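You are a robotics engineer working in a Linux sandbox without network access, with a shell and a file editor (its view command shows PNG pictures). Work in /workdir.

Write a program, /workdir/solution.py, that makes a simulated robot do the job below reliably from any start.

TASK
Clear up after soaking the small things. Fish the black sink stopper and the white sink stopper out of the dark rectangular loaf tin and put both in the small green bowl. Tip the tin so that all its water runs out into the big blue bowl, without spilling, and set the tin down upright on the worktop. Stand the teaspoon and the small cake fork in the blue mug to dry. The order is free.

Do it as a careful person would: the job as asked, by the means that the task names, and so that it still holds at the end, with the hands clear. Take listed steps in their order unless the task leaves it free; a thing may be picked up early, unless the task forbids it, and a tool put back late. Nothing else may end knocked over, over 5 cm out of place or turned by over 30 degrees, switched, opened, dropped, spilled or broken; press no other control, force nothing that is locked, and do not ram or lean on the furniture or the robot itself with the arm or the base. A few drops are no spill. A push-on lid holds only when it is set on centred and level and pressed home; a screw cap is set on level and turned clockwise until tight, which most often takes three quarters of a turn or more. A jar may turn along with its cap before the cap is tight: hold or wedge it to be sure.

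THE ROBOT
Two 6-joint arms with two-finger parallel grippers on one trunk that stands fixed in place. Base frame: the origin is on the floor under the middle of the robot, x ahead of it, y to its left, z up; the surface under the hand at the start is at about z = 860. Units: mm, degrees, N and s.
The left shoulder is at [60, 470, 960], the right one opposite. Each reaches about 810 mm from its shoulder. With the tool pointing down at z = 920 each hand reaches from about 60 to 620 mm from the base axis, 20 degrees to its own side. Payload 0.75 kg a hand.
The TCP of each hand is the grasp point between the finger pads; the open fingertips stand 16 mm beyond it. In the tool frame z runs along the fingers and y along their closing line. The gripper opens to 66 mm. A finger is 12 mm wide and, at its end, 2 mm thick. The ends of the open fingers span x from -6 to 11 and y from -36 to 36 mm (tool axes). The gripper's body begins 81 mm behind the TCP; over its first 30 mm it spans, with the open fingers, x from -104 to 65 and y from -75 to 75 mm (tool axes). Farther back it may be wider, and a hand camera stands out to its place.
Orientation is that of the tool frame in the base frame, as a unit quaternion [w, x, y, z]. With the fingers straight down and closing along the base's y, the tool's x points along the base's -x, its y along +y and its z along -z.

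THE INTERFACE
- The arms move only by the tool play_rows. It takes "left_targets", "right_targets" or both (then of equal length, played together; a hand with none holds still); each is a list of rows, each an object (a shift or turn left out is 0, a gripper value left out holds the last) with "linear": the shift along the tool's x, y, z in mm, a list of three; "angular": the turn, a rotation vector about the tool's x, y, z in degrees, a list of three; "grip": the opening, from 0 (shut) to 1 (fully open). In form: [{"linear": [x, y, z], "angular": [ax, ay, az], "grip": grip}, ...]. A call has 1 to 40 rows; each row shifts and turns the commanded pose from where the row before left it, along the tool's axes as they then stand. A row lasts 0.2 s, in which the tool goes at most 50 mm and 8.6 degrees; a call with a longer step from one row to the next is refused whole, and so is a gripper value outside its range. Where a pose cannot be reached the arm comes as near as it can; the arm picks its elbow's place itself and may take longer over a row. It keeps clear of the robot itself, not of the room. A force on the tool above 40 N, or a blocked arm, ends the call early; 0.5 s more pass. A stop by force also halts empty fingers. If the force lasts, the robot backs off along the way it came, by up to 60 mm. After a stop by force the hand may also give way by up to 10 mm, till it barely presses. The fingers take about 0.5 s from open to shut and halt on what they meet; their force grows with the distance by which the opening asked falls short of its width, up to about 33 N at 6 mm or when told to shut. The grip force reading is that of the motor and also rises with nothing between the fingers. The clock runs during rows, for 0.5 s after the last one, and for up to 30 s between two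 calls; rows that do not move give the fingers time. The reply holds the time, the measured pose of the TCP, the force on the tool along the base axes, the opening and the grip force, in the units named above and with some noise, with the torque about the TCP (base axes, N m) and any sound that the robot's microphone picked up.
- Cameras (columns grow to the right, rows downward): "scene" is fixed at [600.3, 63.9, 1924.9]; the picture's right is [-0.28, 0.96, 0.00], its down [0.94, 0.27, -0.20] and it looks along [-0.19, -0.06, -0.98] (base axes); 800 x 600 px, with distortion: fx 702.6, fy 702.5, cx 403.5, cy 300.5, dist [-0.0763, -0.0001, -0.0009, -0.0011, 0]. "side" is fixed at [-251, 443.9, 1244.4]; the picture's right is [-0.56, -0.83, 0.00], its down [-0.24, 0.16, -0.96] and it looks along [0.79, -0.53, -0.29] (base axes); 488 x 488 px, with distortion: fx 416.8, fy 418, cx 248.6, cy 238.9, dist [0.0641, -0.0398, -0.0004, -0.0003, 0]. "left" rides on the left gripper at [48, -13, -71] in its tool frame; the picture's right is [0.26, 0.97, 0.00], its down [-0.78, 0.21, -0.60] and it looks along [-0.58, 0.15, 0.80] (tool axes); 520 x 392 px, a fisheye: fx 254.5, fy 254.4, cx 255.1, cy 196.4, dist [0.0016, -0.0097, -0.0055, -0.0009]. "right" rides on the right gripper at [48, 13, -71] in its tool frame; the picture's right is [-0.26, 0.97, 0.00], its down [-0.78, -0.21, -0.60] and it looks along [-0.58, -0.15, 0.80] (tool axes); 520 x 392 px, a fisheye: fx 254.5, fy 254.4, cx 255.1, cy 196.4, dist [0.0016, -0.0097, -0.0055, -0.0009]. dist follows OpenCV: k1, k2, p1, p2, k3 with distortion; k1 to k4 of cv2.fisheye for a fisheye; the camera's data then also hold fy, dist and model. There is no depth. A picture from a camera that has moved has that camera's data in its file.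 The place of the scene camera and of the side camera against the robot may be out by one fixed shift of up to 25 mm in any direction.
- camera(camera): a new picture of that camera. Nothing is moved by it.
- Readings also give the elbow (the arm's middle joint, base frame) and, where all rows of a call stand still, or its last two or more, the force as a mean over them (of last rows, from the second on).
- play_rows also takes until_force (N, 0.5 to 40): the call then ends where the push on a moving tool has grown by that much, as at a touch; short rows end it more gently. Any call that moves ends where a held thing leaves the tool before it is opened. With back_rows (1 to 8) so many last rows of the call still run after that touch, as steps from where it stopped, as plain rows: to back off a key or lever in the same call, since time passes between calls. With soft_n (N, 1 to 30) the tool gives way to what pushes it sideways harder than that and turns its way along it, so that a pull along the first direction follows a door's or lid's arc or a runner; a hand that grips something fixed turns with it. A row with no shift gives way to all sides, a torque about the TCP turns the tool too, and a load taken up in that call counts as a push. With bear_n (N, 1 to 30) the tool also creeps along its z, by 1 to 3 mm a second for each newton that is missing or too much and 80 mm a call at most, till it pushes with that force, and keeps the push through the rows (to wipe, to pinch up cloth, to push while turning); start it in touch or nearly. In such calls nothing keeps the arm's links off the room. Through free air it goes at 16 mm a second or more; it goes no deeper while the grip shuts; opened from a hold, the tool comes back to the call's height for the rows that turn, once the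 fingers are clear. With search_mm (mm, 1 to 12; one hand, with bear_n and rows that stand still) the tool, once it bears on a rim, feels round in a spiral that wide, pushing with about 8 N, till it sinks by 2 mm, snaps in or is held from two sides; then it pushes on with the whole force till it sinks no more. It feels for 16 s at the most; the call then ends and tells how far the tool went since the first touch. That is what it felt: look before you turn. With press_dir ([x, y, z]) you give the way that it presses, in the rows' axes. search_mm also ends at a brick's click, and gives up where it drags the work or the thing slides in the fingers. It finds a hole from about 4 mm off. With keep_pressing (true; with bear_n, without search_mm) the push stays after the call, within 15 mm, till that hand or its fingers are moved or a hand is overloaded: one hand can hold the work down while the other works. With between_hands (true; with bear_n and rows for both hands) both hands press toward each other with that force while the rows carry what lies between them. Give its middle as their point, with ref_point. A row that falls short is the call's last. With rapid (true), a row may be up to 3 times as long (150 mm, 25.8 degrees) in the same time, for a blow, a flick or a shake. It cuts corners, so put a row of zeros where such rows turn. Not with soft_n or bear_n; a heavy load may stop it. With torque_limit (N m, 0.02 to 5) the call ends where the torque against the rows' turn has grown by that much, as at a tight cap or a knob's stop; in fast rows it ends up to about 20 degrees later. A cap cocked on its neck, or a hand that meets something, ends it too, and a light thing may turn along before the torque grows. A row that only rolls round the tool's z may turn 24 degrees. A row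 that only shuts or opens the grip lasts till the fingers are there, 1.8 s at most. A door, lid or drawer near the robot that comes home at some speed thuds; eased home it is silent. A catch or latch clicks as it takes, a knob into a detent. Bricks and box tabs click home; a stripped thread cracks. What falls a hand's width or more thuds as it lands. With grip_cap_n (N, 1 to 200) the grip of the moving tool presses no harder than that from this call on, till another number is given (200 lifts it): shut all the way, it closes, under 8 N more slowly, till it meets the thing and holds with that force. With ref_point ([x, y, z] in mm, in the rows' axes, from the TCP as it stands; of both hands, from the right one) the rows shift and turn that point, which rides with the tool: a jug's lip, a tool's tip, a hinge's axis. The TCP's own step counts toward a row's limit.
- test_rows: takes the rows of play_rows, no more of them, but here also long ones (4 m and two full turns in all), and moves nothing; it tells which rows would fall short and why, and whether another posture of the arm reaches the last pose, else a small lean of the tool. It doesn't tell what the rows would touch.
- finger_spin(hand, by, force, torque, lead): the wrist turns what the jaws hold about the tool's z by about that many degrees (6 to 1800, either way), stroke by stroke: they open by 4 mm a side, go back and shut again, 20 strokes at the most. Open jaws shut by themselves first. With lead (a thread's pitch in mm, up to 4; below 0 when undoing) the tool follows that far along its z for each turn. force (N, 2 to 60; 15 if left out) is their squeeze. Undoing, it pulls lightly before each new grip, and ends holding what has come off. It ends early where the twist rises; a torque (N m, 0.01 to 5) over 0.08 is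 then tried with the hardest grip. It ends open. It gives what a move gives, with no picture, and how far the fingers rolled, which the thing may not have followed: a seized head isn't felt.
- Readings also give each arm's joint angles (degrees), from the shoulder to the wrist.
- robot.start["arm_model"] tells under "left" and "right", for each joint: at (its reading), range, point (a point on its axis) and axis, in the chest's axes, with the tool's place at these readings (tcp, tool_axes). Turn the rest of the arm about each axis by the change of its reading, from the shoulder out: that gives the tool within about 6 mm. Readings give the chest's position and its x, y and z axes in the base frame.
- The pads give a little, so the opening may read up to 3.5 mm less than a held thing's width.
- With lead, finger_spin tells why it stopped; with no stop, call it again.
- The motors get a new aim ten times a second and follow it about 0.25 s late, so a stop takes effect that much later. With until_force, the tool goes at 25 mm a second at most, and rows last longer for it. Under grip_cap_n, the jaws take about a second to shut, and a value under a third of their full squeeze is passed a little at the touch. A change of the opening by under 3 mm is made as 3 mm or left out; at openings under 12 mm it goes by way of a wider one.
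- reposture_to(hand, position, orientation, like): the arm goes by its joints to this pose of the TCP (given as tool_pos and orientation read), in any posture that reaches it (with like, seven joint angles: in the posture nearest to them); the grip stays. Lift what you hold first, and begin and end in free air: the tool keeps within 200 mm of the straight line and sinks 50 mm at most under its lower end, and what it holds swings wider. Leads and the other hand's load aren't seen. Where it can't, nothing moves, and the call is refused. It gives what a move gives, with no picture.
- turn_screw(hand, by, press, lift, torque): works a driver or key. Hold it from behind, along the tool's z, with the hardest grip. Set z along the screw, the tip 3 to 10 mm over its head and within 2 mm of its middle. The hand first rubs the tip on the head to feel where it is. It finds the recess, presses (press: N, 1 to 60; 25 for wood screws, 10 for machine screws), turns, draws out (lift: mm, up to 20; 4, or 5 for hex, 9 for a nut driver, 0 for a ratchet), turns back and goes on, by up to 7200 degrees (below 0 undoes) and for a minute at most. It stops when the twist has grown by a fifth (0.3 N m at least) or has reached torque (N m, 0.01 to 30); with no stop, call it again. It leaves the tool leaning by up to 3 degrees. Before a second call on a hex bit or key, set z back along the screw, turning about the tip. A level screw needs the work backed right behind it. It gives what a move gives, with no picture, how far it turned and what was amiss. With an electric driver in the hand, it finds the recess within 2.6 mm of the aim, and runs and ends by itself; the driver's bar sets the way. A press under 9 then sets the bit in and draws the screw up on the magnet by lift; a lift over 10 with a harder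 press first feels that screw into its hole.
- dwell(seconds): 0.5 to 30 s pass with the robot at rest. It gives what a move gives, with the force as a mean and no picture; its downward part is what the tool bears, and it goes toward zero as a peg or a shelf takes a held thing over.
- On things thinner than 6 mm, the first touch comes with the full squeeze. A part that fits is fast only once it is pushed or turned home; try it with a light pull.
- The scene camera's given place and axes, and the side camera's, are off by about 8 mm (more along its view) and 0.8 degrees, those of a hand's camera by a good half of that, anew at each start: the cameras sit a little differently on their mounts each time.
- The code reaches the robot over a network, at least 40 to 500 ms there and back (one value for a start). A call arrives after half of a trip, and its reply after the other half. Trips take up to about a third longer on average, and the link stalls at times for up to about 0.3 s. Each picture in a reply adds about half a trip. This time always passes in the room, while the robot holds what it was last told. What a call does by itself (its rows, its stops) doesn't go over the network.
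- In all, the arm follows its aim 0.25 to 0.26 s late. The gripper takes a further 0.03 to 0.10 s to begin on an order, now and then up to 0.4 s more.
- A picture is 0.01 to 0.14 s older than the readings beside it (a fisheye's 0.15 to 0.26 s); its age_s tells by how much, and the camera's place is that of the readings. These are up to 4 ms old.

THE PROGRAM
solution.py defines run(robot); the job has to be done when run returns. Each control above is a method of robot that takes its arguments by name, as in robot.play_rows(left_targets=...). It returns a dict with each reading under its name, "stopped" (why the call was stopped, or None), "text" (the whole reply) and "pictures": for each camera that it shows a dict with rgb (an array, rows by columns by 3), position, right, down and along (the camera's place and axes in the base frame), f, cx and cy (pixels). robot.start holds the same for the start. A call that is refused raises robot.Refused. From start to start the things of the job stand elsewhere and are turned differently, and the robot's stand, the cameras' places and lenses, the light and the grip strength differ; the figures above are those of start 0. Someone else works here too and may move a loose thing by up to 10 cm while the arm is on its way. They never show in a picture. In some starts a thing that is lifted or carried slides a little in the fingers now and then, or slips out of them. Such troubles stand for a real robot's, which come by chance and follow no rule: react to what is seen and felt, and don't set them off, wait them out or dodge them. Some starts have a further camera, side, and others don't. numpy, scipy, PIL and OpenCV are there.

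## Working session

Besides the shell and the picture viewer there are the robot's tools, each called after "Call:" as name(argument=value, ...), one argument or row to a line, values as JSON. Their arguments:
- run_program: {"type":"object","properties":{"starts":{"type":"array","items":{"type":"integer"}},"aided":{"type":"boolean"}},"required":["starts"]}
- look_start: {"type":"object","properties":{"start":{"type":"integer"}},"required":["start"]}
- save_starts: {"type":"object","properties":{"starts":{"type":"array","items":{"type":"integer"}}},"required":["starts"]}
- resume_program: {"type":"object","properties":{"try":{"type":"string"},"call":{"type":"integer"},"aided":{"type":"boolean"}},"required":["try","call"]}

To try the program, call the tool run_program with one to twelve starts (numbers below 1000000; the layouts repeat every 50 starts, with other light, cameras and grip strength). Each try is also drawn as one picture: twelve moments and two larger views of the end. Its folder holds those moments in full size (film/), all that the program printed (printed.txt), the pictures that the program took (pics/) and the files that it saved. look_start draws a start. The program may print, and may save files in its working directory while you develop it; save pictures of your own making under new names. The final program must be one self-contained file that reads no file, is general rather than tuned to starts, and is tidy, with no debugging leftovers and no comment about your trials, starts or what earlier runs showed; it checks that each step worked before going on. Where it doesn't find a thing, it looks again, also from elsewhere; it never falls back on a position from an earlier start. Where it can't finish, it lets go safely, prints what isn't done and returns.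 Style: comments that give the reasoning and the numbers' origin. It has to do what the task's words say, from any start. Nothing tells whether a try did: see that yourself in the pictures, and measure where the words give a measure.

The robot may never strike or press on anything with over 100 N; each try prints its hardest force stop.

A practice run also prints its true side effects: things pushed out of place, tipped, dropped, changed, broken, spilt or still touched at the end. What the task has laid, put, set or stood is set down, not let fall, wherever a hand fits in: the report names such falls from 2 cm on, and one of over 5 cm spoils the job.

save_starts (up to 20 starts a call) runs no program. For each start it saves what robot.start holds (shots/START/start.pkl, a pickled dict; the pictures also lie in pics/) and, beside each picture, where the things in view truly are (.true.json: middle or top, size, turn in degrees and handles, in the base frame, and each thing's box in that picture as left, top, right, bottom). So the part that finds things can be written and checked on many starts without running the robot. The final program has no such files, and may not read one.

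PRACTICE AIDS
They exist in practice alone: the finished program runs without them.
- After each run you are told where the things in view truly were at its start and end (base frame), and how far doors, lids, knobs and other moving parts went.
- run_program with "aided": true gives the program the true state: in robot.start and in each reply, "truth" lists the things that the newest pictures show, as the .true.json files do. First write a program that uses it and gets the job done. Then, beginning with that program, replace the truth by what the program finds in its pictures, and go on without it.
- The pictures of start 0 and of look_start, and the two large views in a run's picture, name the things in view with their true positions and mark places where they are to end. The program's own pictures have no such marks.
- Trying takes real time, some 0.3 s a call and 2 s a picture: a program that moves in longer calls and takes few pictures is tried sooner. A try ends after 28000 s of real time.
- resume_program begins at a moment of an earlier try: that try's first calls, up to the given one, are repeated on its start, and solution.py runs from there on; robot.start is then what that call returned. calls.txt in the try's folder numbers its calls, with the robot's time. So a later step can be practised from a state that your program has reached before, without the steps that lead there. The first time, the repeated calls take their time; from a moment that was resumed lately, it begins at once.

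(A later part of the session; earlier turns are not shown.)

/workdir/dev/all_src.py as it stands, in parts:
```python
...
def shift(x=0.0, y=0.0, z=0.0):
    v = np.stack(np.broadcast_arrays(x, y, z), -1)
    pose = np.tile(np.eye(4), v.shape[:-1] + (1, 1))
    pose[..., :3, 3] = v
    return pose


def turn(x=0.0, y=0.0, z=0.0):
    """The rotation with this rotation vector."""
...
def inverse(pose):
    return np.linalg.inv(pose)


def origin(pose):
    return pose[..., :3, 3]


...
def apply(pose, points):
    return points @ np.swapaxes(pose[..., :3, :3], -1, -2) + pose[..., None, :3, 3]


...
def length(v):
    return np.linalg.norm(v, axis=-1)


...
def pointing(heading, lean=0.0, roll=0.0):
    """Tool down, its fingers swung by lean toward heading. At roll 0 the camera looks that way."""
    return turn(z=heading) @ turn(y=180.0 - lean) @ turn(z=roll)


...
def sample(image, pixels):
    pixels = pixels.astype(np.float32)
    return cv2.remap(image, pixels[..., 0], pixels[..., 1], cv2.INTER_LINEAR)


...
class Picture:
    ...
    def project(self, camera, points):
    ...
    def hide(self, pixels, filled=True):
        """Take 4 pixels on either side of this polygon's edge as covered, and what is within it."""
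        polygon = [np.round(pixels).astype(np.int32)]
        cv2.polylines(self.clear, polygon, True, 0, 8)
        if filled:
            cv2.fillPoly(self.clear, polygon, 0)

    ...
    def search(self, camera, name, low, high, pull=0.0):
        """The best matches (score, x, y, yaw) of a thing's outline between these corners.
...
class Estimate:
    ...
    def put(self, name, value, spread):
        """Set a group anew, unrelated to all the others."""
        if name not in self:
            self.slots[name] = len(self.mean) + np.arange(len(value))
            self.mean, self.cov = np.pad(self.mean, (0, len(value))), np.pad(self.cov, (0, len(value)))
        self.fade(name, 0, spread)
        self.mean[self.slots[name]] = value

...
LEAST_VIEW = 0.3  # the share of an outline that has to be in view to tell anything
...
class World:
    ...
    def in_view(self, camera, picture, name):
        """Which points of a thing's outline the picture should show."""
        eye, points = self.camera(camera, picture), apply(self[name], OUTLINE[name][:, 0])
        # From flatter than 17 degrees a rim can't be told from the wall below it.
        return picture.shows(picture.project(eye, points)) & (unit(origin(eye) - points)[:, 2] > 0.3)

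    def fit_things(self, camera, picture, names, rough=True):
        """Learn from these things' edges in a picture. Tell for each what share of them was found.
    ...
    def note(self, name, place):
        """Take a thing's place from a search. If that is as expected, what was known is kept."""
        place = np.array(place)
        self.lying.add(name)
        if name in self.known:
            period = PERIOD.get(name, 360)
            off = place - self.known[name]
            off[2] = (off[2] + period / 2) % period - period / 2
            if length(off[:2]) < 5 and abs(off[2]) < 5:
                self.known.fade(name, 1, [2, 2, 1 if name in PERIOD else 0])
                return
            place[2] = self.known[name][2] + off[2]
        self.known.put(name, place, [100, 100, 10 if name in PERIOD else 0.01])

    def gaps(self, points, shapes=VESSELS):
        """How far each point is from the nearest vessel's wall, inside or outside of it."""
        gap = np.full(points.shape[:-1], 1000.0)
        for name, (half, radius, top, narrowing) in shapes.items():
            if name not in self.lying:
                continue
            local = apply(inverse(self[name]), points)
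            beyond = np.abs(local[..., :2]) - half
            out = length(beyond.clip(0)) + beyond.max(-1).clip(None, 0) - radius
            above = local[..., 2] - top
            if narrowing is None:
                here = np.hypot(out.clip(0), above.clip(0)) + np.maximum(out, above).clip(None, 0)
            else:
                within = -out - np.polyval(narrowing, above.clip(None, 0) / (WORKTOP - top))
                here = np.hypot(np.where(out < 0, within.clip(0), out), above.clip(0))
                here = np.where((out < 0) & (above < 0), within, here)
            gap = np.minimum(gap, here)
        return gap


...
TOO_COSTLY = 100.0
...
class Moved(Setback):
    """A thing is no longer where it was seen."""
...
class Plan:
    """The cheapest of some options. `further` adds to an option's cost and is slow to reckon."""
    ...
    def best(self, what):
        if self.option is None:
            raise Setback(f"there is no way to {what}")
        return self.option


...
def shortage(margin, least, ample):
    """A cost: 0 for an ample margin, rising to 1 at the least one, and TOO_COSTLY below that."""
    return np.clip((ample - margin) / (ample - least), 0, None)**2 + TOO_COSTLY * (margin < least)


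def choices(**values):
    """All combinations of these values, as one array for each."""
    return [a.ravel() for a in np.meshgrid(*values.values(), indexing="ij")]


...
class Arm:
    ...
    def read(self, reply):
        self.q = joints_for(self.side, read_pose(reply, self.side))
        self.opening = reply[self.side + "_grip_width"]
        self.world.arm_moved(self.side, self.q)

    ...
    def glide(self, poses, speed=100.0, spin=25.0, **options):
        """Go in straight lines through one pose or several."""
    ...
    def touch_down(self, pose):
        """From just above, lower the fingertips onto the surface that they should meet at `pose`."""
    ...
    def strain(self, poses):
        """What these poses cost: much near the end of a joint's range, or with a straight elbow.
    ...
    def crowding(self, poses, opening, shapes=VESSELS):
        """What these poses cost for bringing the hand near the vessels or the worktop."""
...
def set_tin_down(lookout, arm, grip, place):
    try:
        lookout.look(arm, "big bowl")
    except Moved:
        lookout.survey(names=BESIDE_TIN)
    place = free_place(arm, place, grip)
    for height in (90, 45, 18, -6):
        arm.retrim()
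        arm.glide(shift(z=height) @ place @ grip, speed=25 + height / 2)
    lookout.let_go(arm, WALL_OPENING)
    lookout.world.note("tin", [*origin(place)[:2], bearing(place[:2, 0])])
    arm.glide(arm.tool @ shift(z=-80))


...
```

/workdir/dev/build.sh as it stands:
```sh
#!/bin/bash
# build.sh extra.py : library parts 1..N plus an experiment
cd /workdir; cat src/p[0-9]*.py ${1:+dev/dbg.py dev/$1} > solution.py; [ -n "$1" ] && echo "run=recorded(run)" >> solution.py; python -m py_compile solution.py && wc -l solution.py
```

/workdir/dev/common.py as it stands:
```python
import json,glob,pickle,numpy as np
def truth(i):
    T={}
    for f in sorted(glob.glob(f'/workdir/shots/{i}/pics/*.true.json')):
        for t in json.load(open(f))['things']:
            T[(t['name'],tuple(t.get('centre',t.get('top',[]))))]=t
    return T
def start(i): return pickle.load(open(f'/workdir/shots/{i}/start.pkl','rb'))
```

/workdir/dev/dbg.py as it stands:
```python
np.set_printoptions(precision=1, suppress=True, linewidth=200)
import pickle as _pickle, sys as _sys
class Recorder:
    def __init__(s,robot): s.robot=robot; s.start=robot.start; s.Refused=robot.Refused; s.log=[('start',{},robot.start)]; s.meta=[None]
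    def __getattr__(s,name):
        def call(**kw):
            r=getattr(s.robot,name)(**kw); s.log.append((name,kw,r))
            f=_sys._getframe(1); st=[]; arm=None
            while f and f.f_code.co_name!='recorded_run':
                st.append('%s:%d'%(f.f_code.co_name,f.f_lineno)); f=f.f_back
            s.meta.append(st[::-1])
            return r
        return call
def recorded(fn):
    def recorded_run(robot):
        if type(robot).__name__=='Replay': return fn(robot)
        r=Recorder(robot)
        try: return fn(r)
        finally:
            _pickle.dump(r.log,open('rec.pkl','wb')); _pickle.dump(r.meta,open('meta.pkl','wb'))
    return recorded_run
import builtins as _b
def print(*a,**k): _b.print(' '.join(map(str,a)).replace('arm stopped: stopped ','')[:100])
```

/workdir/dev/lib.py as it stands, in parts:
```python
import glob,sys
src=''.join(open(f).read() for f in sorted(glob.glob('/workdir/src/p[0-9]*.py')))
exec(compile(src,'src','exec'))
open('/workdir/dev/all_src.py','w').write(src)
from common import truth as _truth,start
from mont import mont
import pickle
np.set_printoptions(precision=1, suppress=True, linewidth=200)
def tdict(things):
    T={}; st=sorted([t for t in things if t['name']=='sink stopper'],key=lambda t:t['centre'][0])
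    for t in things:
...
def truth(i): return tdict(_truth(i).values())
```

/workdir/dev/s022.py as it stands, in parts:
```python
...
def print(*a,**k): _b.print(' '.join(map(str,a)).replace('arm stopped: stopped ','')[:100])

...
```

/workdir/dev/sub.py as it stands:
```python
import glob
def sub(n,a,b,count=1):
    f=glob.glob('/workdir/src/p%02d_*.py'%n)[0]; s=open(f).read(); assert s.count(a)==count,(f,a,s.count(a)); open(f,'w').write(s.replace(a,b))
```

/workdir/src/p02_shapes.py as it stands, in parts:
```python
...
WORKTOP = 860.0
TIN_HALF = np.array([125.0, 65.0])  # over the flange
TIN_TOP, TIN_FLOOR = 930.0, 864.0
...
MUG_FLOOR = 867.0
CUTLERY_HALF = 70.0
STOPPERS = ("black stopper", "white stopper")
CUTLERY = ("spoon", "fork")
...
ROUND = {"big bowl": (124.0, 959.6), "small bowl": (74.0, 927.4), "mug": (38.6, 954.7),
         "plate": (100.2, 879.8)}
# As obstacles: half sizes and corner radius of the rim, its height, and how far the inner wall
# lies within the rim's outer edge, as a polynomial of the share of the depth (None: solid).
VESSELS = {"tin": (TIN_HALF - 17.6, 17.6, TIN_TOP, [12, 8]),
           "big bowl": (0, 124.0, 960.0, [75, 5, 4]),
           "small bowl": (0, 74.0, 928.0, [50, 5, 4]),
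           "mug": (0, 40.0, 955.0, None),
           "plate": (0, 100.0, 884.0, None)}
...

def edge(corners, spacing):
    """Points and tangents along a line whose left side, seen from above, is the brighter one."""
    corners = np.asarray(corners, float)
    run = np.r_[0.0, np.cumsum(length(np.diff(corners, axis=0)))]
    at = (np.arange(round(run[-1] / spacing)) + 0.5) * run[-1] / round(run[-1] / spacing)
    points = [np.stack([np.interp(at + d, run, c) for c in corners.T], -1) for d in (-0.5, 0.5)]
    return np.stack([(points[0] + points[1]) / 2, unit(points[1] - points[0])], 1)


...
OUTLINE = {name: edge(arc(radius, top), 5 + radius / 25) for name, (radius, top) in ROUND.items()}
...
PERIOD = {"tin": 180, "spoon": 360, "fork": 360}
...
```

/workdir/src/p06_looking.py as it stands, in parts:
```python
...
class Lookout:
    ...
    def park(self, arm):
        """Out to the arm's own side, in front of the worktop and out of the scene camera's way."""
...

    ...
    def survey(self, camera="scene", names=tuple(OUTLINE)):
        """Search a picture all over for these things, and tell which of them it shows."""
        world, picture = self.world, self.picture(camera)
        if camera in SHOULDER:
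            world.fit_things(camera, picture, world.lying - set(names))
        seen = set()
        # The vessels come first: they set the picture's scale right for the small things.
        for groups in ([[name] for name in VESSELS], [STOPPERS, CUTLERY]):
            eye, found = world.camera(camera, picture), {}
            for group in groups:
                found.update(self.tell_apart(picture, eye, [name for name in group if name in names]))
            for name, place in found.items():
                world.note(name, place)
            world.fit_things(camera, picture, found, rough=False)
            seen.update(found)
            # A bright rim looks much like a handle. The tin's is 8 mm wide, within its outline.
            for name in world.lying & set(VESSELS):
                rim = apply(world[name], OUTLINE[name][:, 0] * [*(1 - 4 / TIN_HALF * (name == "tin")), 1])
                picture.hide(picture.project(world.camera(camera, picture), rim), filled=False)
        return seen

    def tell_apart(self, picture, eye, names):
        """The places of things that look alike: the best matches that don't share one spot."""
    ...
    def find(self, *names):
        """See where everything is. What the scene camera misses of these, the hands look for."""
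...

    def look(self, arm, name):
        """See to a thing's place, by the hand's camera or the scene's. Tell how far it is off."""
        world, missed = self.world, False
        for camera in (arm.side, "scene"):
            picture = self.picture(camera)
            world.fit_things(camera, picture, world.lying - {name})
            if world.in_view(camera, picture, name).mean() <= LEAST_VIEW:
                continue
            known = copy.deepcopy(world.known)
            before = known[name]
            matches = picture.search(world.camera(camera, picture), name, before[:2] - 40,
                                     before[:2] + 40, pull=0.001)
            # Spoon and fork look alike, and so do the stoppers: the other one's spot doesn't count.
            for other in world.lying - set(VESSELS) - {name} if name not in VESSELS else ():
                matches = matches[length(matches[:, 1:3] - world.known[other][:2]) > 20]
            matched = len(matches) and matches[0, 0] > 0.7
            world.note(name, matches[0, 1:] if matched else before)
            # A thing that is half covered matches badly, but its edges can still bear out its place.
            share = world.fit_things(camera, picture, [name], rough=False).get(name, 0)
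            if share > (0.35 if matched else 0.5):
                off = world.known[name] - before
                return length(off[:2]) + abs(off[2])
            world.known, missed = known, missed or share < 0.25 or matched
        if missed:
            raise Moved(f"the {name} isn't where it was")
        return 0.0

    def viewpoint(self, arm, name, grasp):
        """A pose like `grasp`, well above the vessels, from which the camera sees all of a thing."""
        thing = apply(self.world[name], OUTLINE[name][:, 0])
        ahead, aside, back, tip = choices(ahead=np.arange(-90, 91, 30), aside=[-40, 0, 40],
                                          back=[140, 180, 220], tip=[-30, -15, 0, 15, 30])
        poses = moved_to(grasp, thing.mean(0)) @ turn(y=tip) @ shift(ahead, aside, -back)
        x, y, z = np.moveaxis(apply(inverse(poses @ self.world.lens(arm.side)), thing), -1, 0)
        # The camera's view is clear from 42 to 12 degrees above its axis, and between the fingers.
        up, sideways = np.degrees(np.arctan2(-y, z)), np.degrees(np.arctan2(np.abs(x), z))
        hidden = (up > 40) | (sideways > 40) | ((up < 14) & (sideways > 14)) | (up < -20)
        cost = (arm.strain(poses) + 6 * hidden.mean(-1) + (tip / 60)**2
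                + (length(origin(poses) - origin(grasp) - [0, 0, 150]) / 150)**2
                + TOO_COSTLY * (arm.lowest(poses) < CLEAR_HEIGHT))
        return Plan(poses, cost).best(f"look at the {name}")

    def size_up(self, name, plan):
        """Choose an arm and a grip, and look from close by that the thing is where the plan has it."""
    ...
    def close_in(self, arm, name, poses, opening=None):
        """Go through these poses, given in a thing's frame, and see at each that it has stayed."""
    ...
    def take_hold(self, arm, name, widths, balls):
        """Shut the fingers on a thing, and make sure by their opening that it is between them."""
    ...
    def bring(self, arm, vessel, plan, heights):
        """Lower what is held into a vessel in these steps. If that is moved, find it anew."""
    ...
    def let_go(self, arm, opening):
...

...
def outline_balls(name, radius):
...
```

```bash
cd /workdir/dev; python - <<'EOF'
from sub import sub
s=open('/workdir/src/p02_shapes.py').read()
a=s.index('# As obstacles: half sizes'); b=s.index('\n\ndef edge(')
s=s[:a]+'''VESSELS = ("tin", *ROUND)
# The vessels as obstacles: the shape's offset along their x axis, half sizes and corner radius of
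# its rim, its height, and how far the inner wall lies within the rim's outer edge, as a polynomial
# of the share of the depth (None: solid). The mug's x axis points to its handle.
OBSTACLES = [("tin", 0, TIN_HALF - 17.6, 17.6, TIN_TOP, [12, 8]),
             ("big bowl", 0, 0, 124, 960, [75, 5, 4]),
             ("small bowl", 0, 0, 74, 928, [50, 5, 4]),
             ("mug", 0, 0, 40, 955, None),
             ("mug", 52, [15, 0], 9, 946, None),
             ("plate", 0, 0, 100, 884, None)]
BESIDE_TIN = OBSTACLES[1:]
STANDING_CUTLERY = [("mug", 0, 0, 56, 1000, None)]  # it may lean to any side
MUG_HANDLE = np.array([(55, 0, 940), (63, 0, 933), (67, 0, 920), (66, 0, 905)], float)
'''+s[b:]
open('/workdir/src/p02_shapes.py','w').write(s)
sub(4,'''    def gaps(self, points, shapes=VESSELS):''','''    def gaps(self, points, shapes=OBSTACLES):''')
sub(4,'''        for name, (half, radius, top, narrowing) in shapes.items():''','''        for name, offset, half, radius, top, narrowing in shapes:''')
sub(4,'''            local = apply(inverse(self[name]), points)''','''            local = apply(inverse(self[name] @ shift(offset)), points)''')
sub(4,'''            period = PERIOD.get(name, 360)
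            off = place - self.known[name]
            off[2] = (off[2] + period / 2) % period - period / 2
''','''            off, period = place - self.known[name], PERIOD.get(name)
            off[2] = (off[2] + period / 2) % period - period / 2 if period else 0
''')
sub(4,'''    def gaps(self,''','''    def fit_mug_handle(self, camera, picture):
        """Turn the mug to where a narrow blue streak stands out from it."""
        turns = np.arange(0, 360, 5.0)
        points = apply(self["mug"] @ turn(z=turns), MUG_HANDLE)
        rgb = sample(picture.rgb, picture.project(self.camera(camera, picture), points))
        blue = ((rgb[..., 2] - rgb[..., 0]) / (rgb.sum(-1) + 30)).mean(-1)
        streak = blue - (np.roll(blue, 4) + np.roll(blue, -4)) / 2
        if streak.max() > 0.15:  # the handle makes 0.3, the mug's own wall under 0.1
            self.known.put("mug", self.known["mug"] + [0, 0, turns[np.argmax(streak)]], [100, 100, 0.01])

    def gaps(self,''')
sub(4,'''            self.known.put("mug", self.known["mug"] + [0, 0, turns[np.argmax(streak)]], [100, 100, 0.01])
''','''            self.known.mean[self.known.slots["mug"][2]] += turns[np.argmax(streak)]
''')
sub(5,"shapes=VESSELS","shapes=OBSTACLES")
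sub(6,'''                picture.hide(picture.project(world.camera(camera, picture), rim), filled=False)
''','''                picture.hide(picture.project(world.camera(camera, picture), rim), filled=False)
        if "mug" in seen:
            world.fit_mug_handle(camera, picture)
''')
s=open('/workdir/src/p06_looking.py').read()
a=s.index('    def look(self, arm, name):'); b=s.index('    def viewpoint(')
s=s[:a]+'''    def match_near(self, camera, picture, name):
        """The place that suits a thing's outline best within 40 mm of where it was, if any does."""
        world, spot = self.world, self.world.known[name][:2]
        matches = picture.search(world.camera(camera, picture), name, spot - 40, spot + 40, pull=0.001)
        for twins in (STOPPERS, CUTLERY):  # they look alike, so the other one's spot doesn't count
            for twin in world.lying & set(twins) - {name} if name in twins else ():
                matches = matches[length(matches[:, 1:3] - world.known[twin][:2]) > 20]
        return matches[0, 1:] if len(matches) and matches[0, 0] > 0.7 else None

    def look(self, arm, name):
        """See to a thing's place, by the hand's camera or the scene's. Tell how far it is off."""
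        world, missed = self.world, False
        for camera in (arm.side, "scene"):
            picture = self.picture(camera)
            world.fit_things(camera, picture, world.lying - {name})
            if world.in_view(camera, picture, name).mean() <= LEAST_VIEW:
                continue
            known, match = copy.deepcopy(world.known), self.match_near(camera, picture, name)
            # From the scene camera the hand half covers the thing, and a search is easily misled.
            # The edges that are left can still bear out the place.
            trusted = match is not None and camera != "scene"
            world.note(name, match if trusted else known[name])
            share = world.fit_things(camera, picture, [name], rough=False).get(name, 0)
            if share > (0.35 if trusted else 0.5):
                off = world.known[name] - known[name]
                return length(off[:2]) + abs(off[2])
            world.known, missed = known, missed or share < 0.25 or match is not None
        if missed:
            raise Moved(f"the {name} isn't where it was")
        return 0.0

'''+s[b:]
open('/workdir/src/p06_looking.py','w').write(s)
sub(8,"lookout.survey(names=BESIDE_TIN)","lookout.survey(names=ROUND)")
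EOF
cat > ../src/p09_cutlery.py <<'EOF'
# ---------------------------------------------------------------------------------------------
# The cutlery
# ---------------------------------------------------------------------------------------------

HANDLE_OPENING = 26.0  # 7 mm to spare on either side of a handle
HANDLE_WIDTHS = (4.0, 13.0)  # one that has rolled onto its edge reads 2 mm, and is let go again
NECK_WIDTHS = (1.0, 13.0)
# A piece is best held this far from its middle: standing in the mug, that is 25 mm above the rim.
HANDLE_SPOT = -42.0
DRAG_COST = 5.0  # a piece is only dragged about if taking it where it lies would cost more


def plan_cutlery_release(arm, grip, second):
    """The tool's pose, in the mug's frame, that stands a held piece in it head down."""
    facing, tilt = choices(facing=np.arange(0, 360, 10.0), tilt=[5, 10, 15, 20, 25])
    # The piece's top leans away from the hand, so that it falls clear of the fingers. Its tip goes
    # in on the hand's side: a head that has sagged in the grip then still finds the mug's mouth,
    # and the second piece passes the head of the first.
    tip = shift(14, 0, MUG_FLOOR + 13) if second else shift(7, 0, MUG_FLOOR + 7)
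    poses = turn(z=facing) @ tip @ turn(y=90 - tilt) @ shift(-CUTLERY_HALF, 0, -WORKTOP - 5) @ grip
    mug = arm.world["mug"]
    cost = arm.strain(mug @ poses) + arm.strain(shift(z=120) @ mug @ poses) + ((tilt - 15) / 20)**2
    few = np.argsort(cost)[:40]
    return Plan(poses[few], cost[few] + arm.crowding(mug @ poses[few], HANDLE_OPENING))


def cutlery_grips(arm, place, second, spots):
    """Grips in a piece's frame, with the fingertips on the worktop, and their cost at this place."""
    spot, lean, sway, roll = choices(spot=spots, lean=np.arange(-30, 41, 5.0), sway=[0, -4, 4, -7, 7],
                                     roll=[0, 180])
    # The hand's rail is level with the mug's rim, and swaying aside takes its end up and away.
    # But a flat handle that is pinched edge to edge rolls over from a sway of about 7 degrees on.
    # A lean lowers the rear corner of a fingertip, which is 10 mm wide, and a sway one finger.
    height = 5 * np.sin(np.radians(abs(lean))) + HANDLE_OPENING / 2 * np.sin(np.radians(abs(sway)))
    grips = shift(spot, 0, WORKTOP + height) @ turn(x=sway) @ pointing(0, lean, roll) @ shift(-3, 0, -16)
    tools = place @ grips
    cost = (arm.strain(tools) + arm.strain(shift(z=120) @ tools) + arm.crowding(tools, HANDLE_OPENING)
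            + np.abs(spot - HANDLE_SPOT)**0.5 / 3.5 + (lean / 50)**2 + (sway / 5)**4)
    if second:  # brushing the first piece does no harm, so this never forbids a grip
        cost += np.minimum(arm.crowding(tools, HANDLE_OPENING, STANDING_CUTLERY), 6)
    return grips, cost


def plan_cutlery(arm, place, second):
    """The grip that takes a piece from this place into the mug."""
    grips, cost = cutlery_grips(arm, place, second, HANDLE_SPOT + np.array([0, -14, 12]))
    return Plan(grips, cost, lambda grip: plan_cutlery_release(arm, grip, second).cost)


def plan_dragging(arm, name, goal, second):
    """Any grip, from a piece's end to its neck, with which it can be dragged to the goal."""
    spots = np.arange(-62, 11, 10.0)
    grips, cost = cutlery_grips(arm, arm.world[name], second, spots)
    return Plan(grips, np.maximum(cost, cutlery_grips(arm, goal, second, spots)[1]))


def easiest_place(lookout, name, second):
    """From where a piece is best taken: where it lies, or a free place nearby."""
    world = lookout.world
    x, y = choices(x=np.arange(-90, 91, 30.0), y=np.arange(-90, 91, 30.0))
    own = apply(world[name], OUTLINE[name][::3, 0])
    others = np.concatenate([apply(world[other], OUTLINE[other][:, 0]) for other in world.lying - {name}])
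    passed = np.concatenate([apply(shift(x * share, y * share), own) for share in (0.5, 1)], 1)
    room = np.minimum(world.gaps(passed), length(passed[:, :, None, :2] - others[:, :2]).min(-1)).min(-1)
    # The worktop's front edge isn't looked for, but it lies beyond all that stands on it.
    too_near = passed[..., 0].min(-1) < min(others[:, 0].min(), own[:, 0].min())
    cost = DRAG_COST + (np.hypot(x, y) / 80)**2 + shortage(room, 6, 40) + TOO_COSTLY * too_near
    return Plan(shift(x, y) @ world[name], cost * (np.hypot(x, y) > 0),
                lambda place: min(plan_cutlery(arm, place, second).cost for arm in lookout.arms.values())
                ).best(f"take the {name}")


def pinch(lookout, name, plan, widths):
    arm, grip = lookout.size_up(name, plan)
    lookout.close_in(arm, name, shift(z=[90, 45, 12]) @ grip, HANDLE_OPENING)
    arm.touch_down(lookout.world[name] @ grip)
    lookout.take_hold(arm, name, widths, outline_balls(name, 3))
    return arm, grip


def stand_cutlery(lookout, name):
    world, second = lookout.world, bool(lookout.done & set(CUTLERY))
    goal = easiest_place(lookout, name, second)
    if not np.allclose(goal, world[name]):
        arm, grip = pinch(lookout, name, lambda arm: plan_dragging(arm, name, goal, second), NECK_WIDTHS)
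        arm.glide([shift(z=6) @ arm.tool, shift(z=6) @ goal @ grip], speed=40)
        lookout.let_go(arm, HANDLE_OPENING)
        lookout.park(arm)
        lookout.find(name)
    arm, grip = pinch(lookout, name, lambda arm: plan_cutlery(arm, world[name], second), HANDLE_WIDTHS)
    lookout.bring(arm, "mug", lambda: plan_cutlery_release(arm, grip, second), [140, 100, 35, 0])
    lookout.let_go(arm, HANDLE_OPENING)


EOF
cat > fake.py <<'EOF'
from lib import *
from common import truth as _truth
class Rb: pass
def fake(i,T=None):
    r=Rb(); r.start=start(i); K=Lookout(r)
    T=T or truth(i)
    if 'plate' not in T: T['plate']=T['tin']*[1,1,0]+[135,-540,0]
    if 'mug' not in T: T['mug']=T['tin']*[1,1,0]+[20,-390,0]
    y=[t['yaw'] for t in _truth(i).values() if t['name']=='blue mug']; T['mug'][2]=y[0] if y else 0
    for n,v in T.items(): K.world.note(n,v)
    return K,T
EOF
cat > t18.py <<'EOF'
"""Monte Carlo: cutlery plans incl. dragging, after a move (or none with rep 0)"""
from fake import *
import time
rng=np.random.default_rng(0); name=sys.argv[1]; second=name=='fork'; out=[]; n_drag=0
def free(K,n):
    W=K.world; p=apply(W[n],OUTLINE[n][:,0]); edge_x=origin(W['tin'])[0]-255
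    return W.gaps(p,[(a,b,c,d,1000,None) for a,b,c,d,e,f in OBSTACLES]).min()>3 and p[:,0].min()>edge_x
for i in range(40):
  for rep in range(3):
    while True:
        K,T=fake(i); a=rng.uniform(0,6.283); d=rng.uniform(30,100)*(rep>0)
        K.world.known.put(name,K.world.known[name]+[d*np.cos(a),d*np.sin(a),rng.uniform(-8,8)*(rep>0)],[1,1,1])
        if free(K,name) or not rep: break
    if second: K.world.lying.discard('spoon')
    t0=time.time(); best=lambda place:min(plan_cutlery(a,place,second).cost for a in K.arms.values())
    here=best(K.world[name])
    try: goal=easiest_place(K,name,second)
    except Setback as e: print(i,rep,K.world.known[name],e); continue
    if not np.allclose(goal,K.world[name]):
        t=time.time()-t0; c={s:plan_dragging(a,name,goal,second).cost for s,a in K.arms.items()}
        print(i,rep,K.world.known[name].round(),'here %.1f'%here,'drag',origin(goal-K.world[name])[:2],'%.1f'%min(c.values()),min(c,key=c.get),'then %.1f'%best(goal),'%.0fs'%t)
    else: out.append(here)
print(np.percentile(out,[50,75,90,100]))
EOF
(python t18.py spoon > /tmp/a.txt 2>&1 &  python t18.py fork > /tmp/b.txt 2>&1; wait); cat /tmp/a.txt /tmp/b.txt
```

```text
8 2 [ 450.  -40. -135.] here 8.5 drag [-60. -60.] 1.9 right then 0.6 1s
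12 0 [465. -91. -77.] here 6.1 drag [-60. -30.] 3.3 right then 0.4 2s
31 1 [ 453.  -61. -104.] here 8.1 drag [-60. -30.] 2.5 right then 0.8 3s
[0.  0.6 1.5 6. ]
1 2 [ 545. -235.  -88.] here 7.6 drag [-30. -30.] 4.4 right then 0.3 0s
6 1 [ 548. -193.  -83.] here 8.5 drag [-60. -30.] 7.3 right then 0.2 1s
23 2 [ 480. -350.  -85.] here 6.3 drag [-30. -30.] 0.6 right then 0.1 1s
29 1 [ 497. -211.  -91.] here 100.0 drag [-30.   0.] 2.2 right then 0.1 0s
39 1 [ 523. -199.  -95.] here 5.9 drag [-30. -30.] 0.6 right then 0.5 1s
[0.  0.3 1.2 5.8]
```

```bash
cd /workdir/dev; cat > t19.py <<'EOF'
from fake import *
import time
for i,name,p in [(12,'spoon',[499.9,-120.6,-83]),(12,'spoon',[448,-22,-76]),(22,'spoon',[487.5,19.2,169]),(31,'spoon',[475,-92.6,-101]),(39,'spoon',[499,-118,-91]),(34,'fork',[499,-200,-95]),(22,'spoon',None),(39,'spoon',None),(5,'spoon',None),(29,'spoon',None),(33,'spoon',None),(20,'spoon',None)]:
    K,T=fake(i); second=name=='fork'
    if p: K.world.known.put(name,np.array(p,float),[1,1,1])
    if second: K.world.lying.discard('spoon')
    t0=time.time(); best=lambda place:min(plan_cutlery(a,place,second).cost for a in K.arms.values())
    here=best(K.world[name])
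    try: goal=easiest_place(K,name,second)
    except Setback as e: print(i,K.world.known[name],e); continue
    t=time.time()-t0; c={s:plan_dragging(a,name,goal,second).cost for s,a in K.arms.items()}
    print(i,K.world.known[name].round(),'here %.1f'%here,'drag',origin(goal-K.world[name])[:2],'%.1f'%min(c.values()),min(c,key=c.get),'then %.1f'%best(goal),'%.0fs'%t)
EOF
python t19.py; ./build.sh none.py; cp ../solution.py s025.py
```

```text
12 [ 500. -121.  -83.] here 100.0 drag [-90. -30.] 2.5 right then 0.1 1s
12 [448. -22. -76.] here 12.9 drag [-60. -60.] 6.9 right then 0.8 1s
22 [488.  19. 169.] here 100.0 drag [-30. -90.] 100.0 left then 3.6 1s
31 [ 475.  -93. -101.] here 100.0 drag [-60. -60.] 2.2 right then 0.3 2s
39 [ 499. -118.  -91.] here 100.0 drag [-90. -30.] 2.3 right then 0.2 1s
34 [ 499. -200.  -95.] here 100.0 drag [-60.   0.] 2.9 right then 0.0 0s
22 [458. -52. 174.] here 6.0 drag [0. 0.] 1.6 right then 6.0 2s
39 [ 458. -124.  -97.] here 2.9 drag [0. 0.] 0.7 right then 2.9 0s
5 [ 445. -141.  -82.] here 2.2 drag [0. 0.] 2.2 right then 2.2 0s
29 [ 440. -100.    0.] here 1.5 drag [0. 0.] 1.5 right then 1.5 0s
33 [ 419. -317. -108.] here 1.5 drag [0. 0.] 0.1 right then 1.5 0s
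20 [ 417. -246.  -76.] here 0.8 drag [0. 0.] 0.1 right then 0.8 0s
1430 solution.py
```

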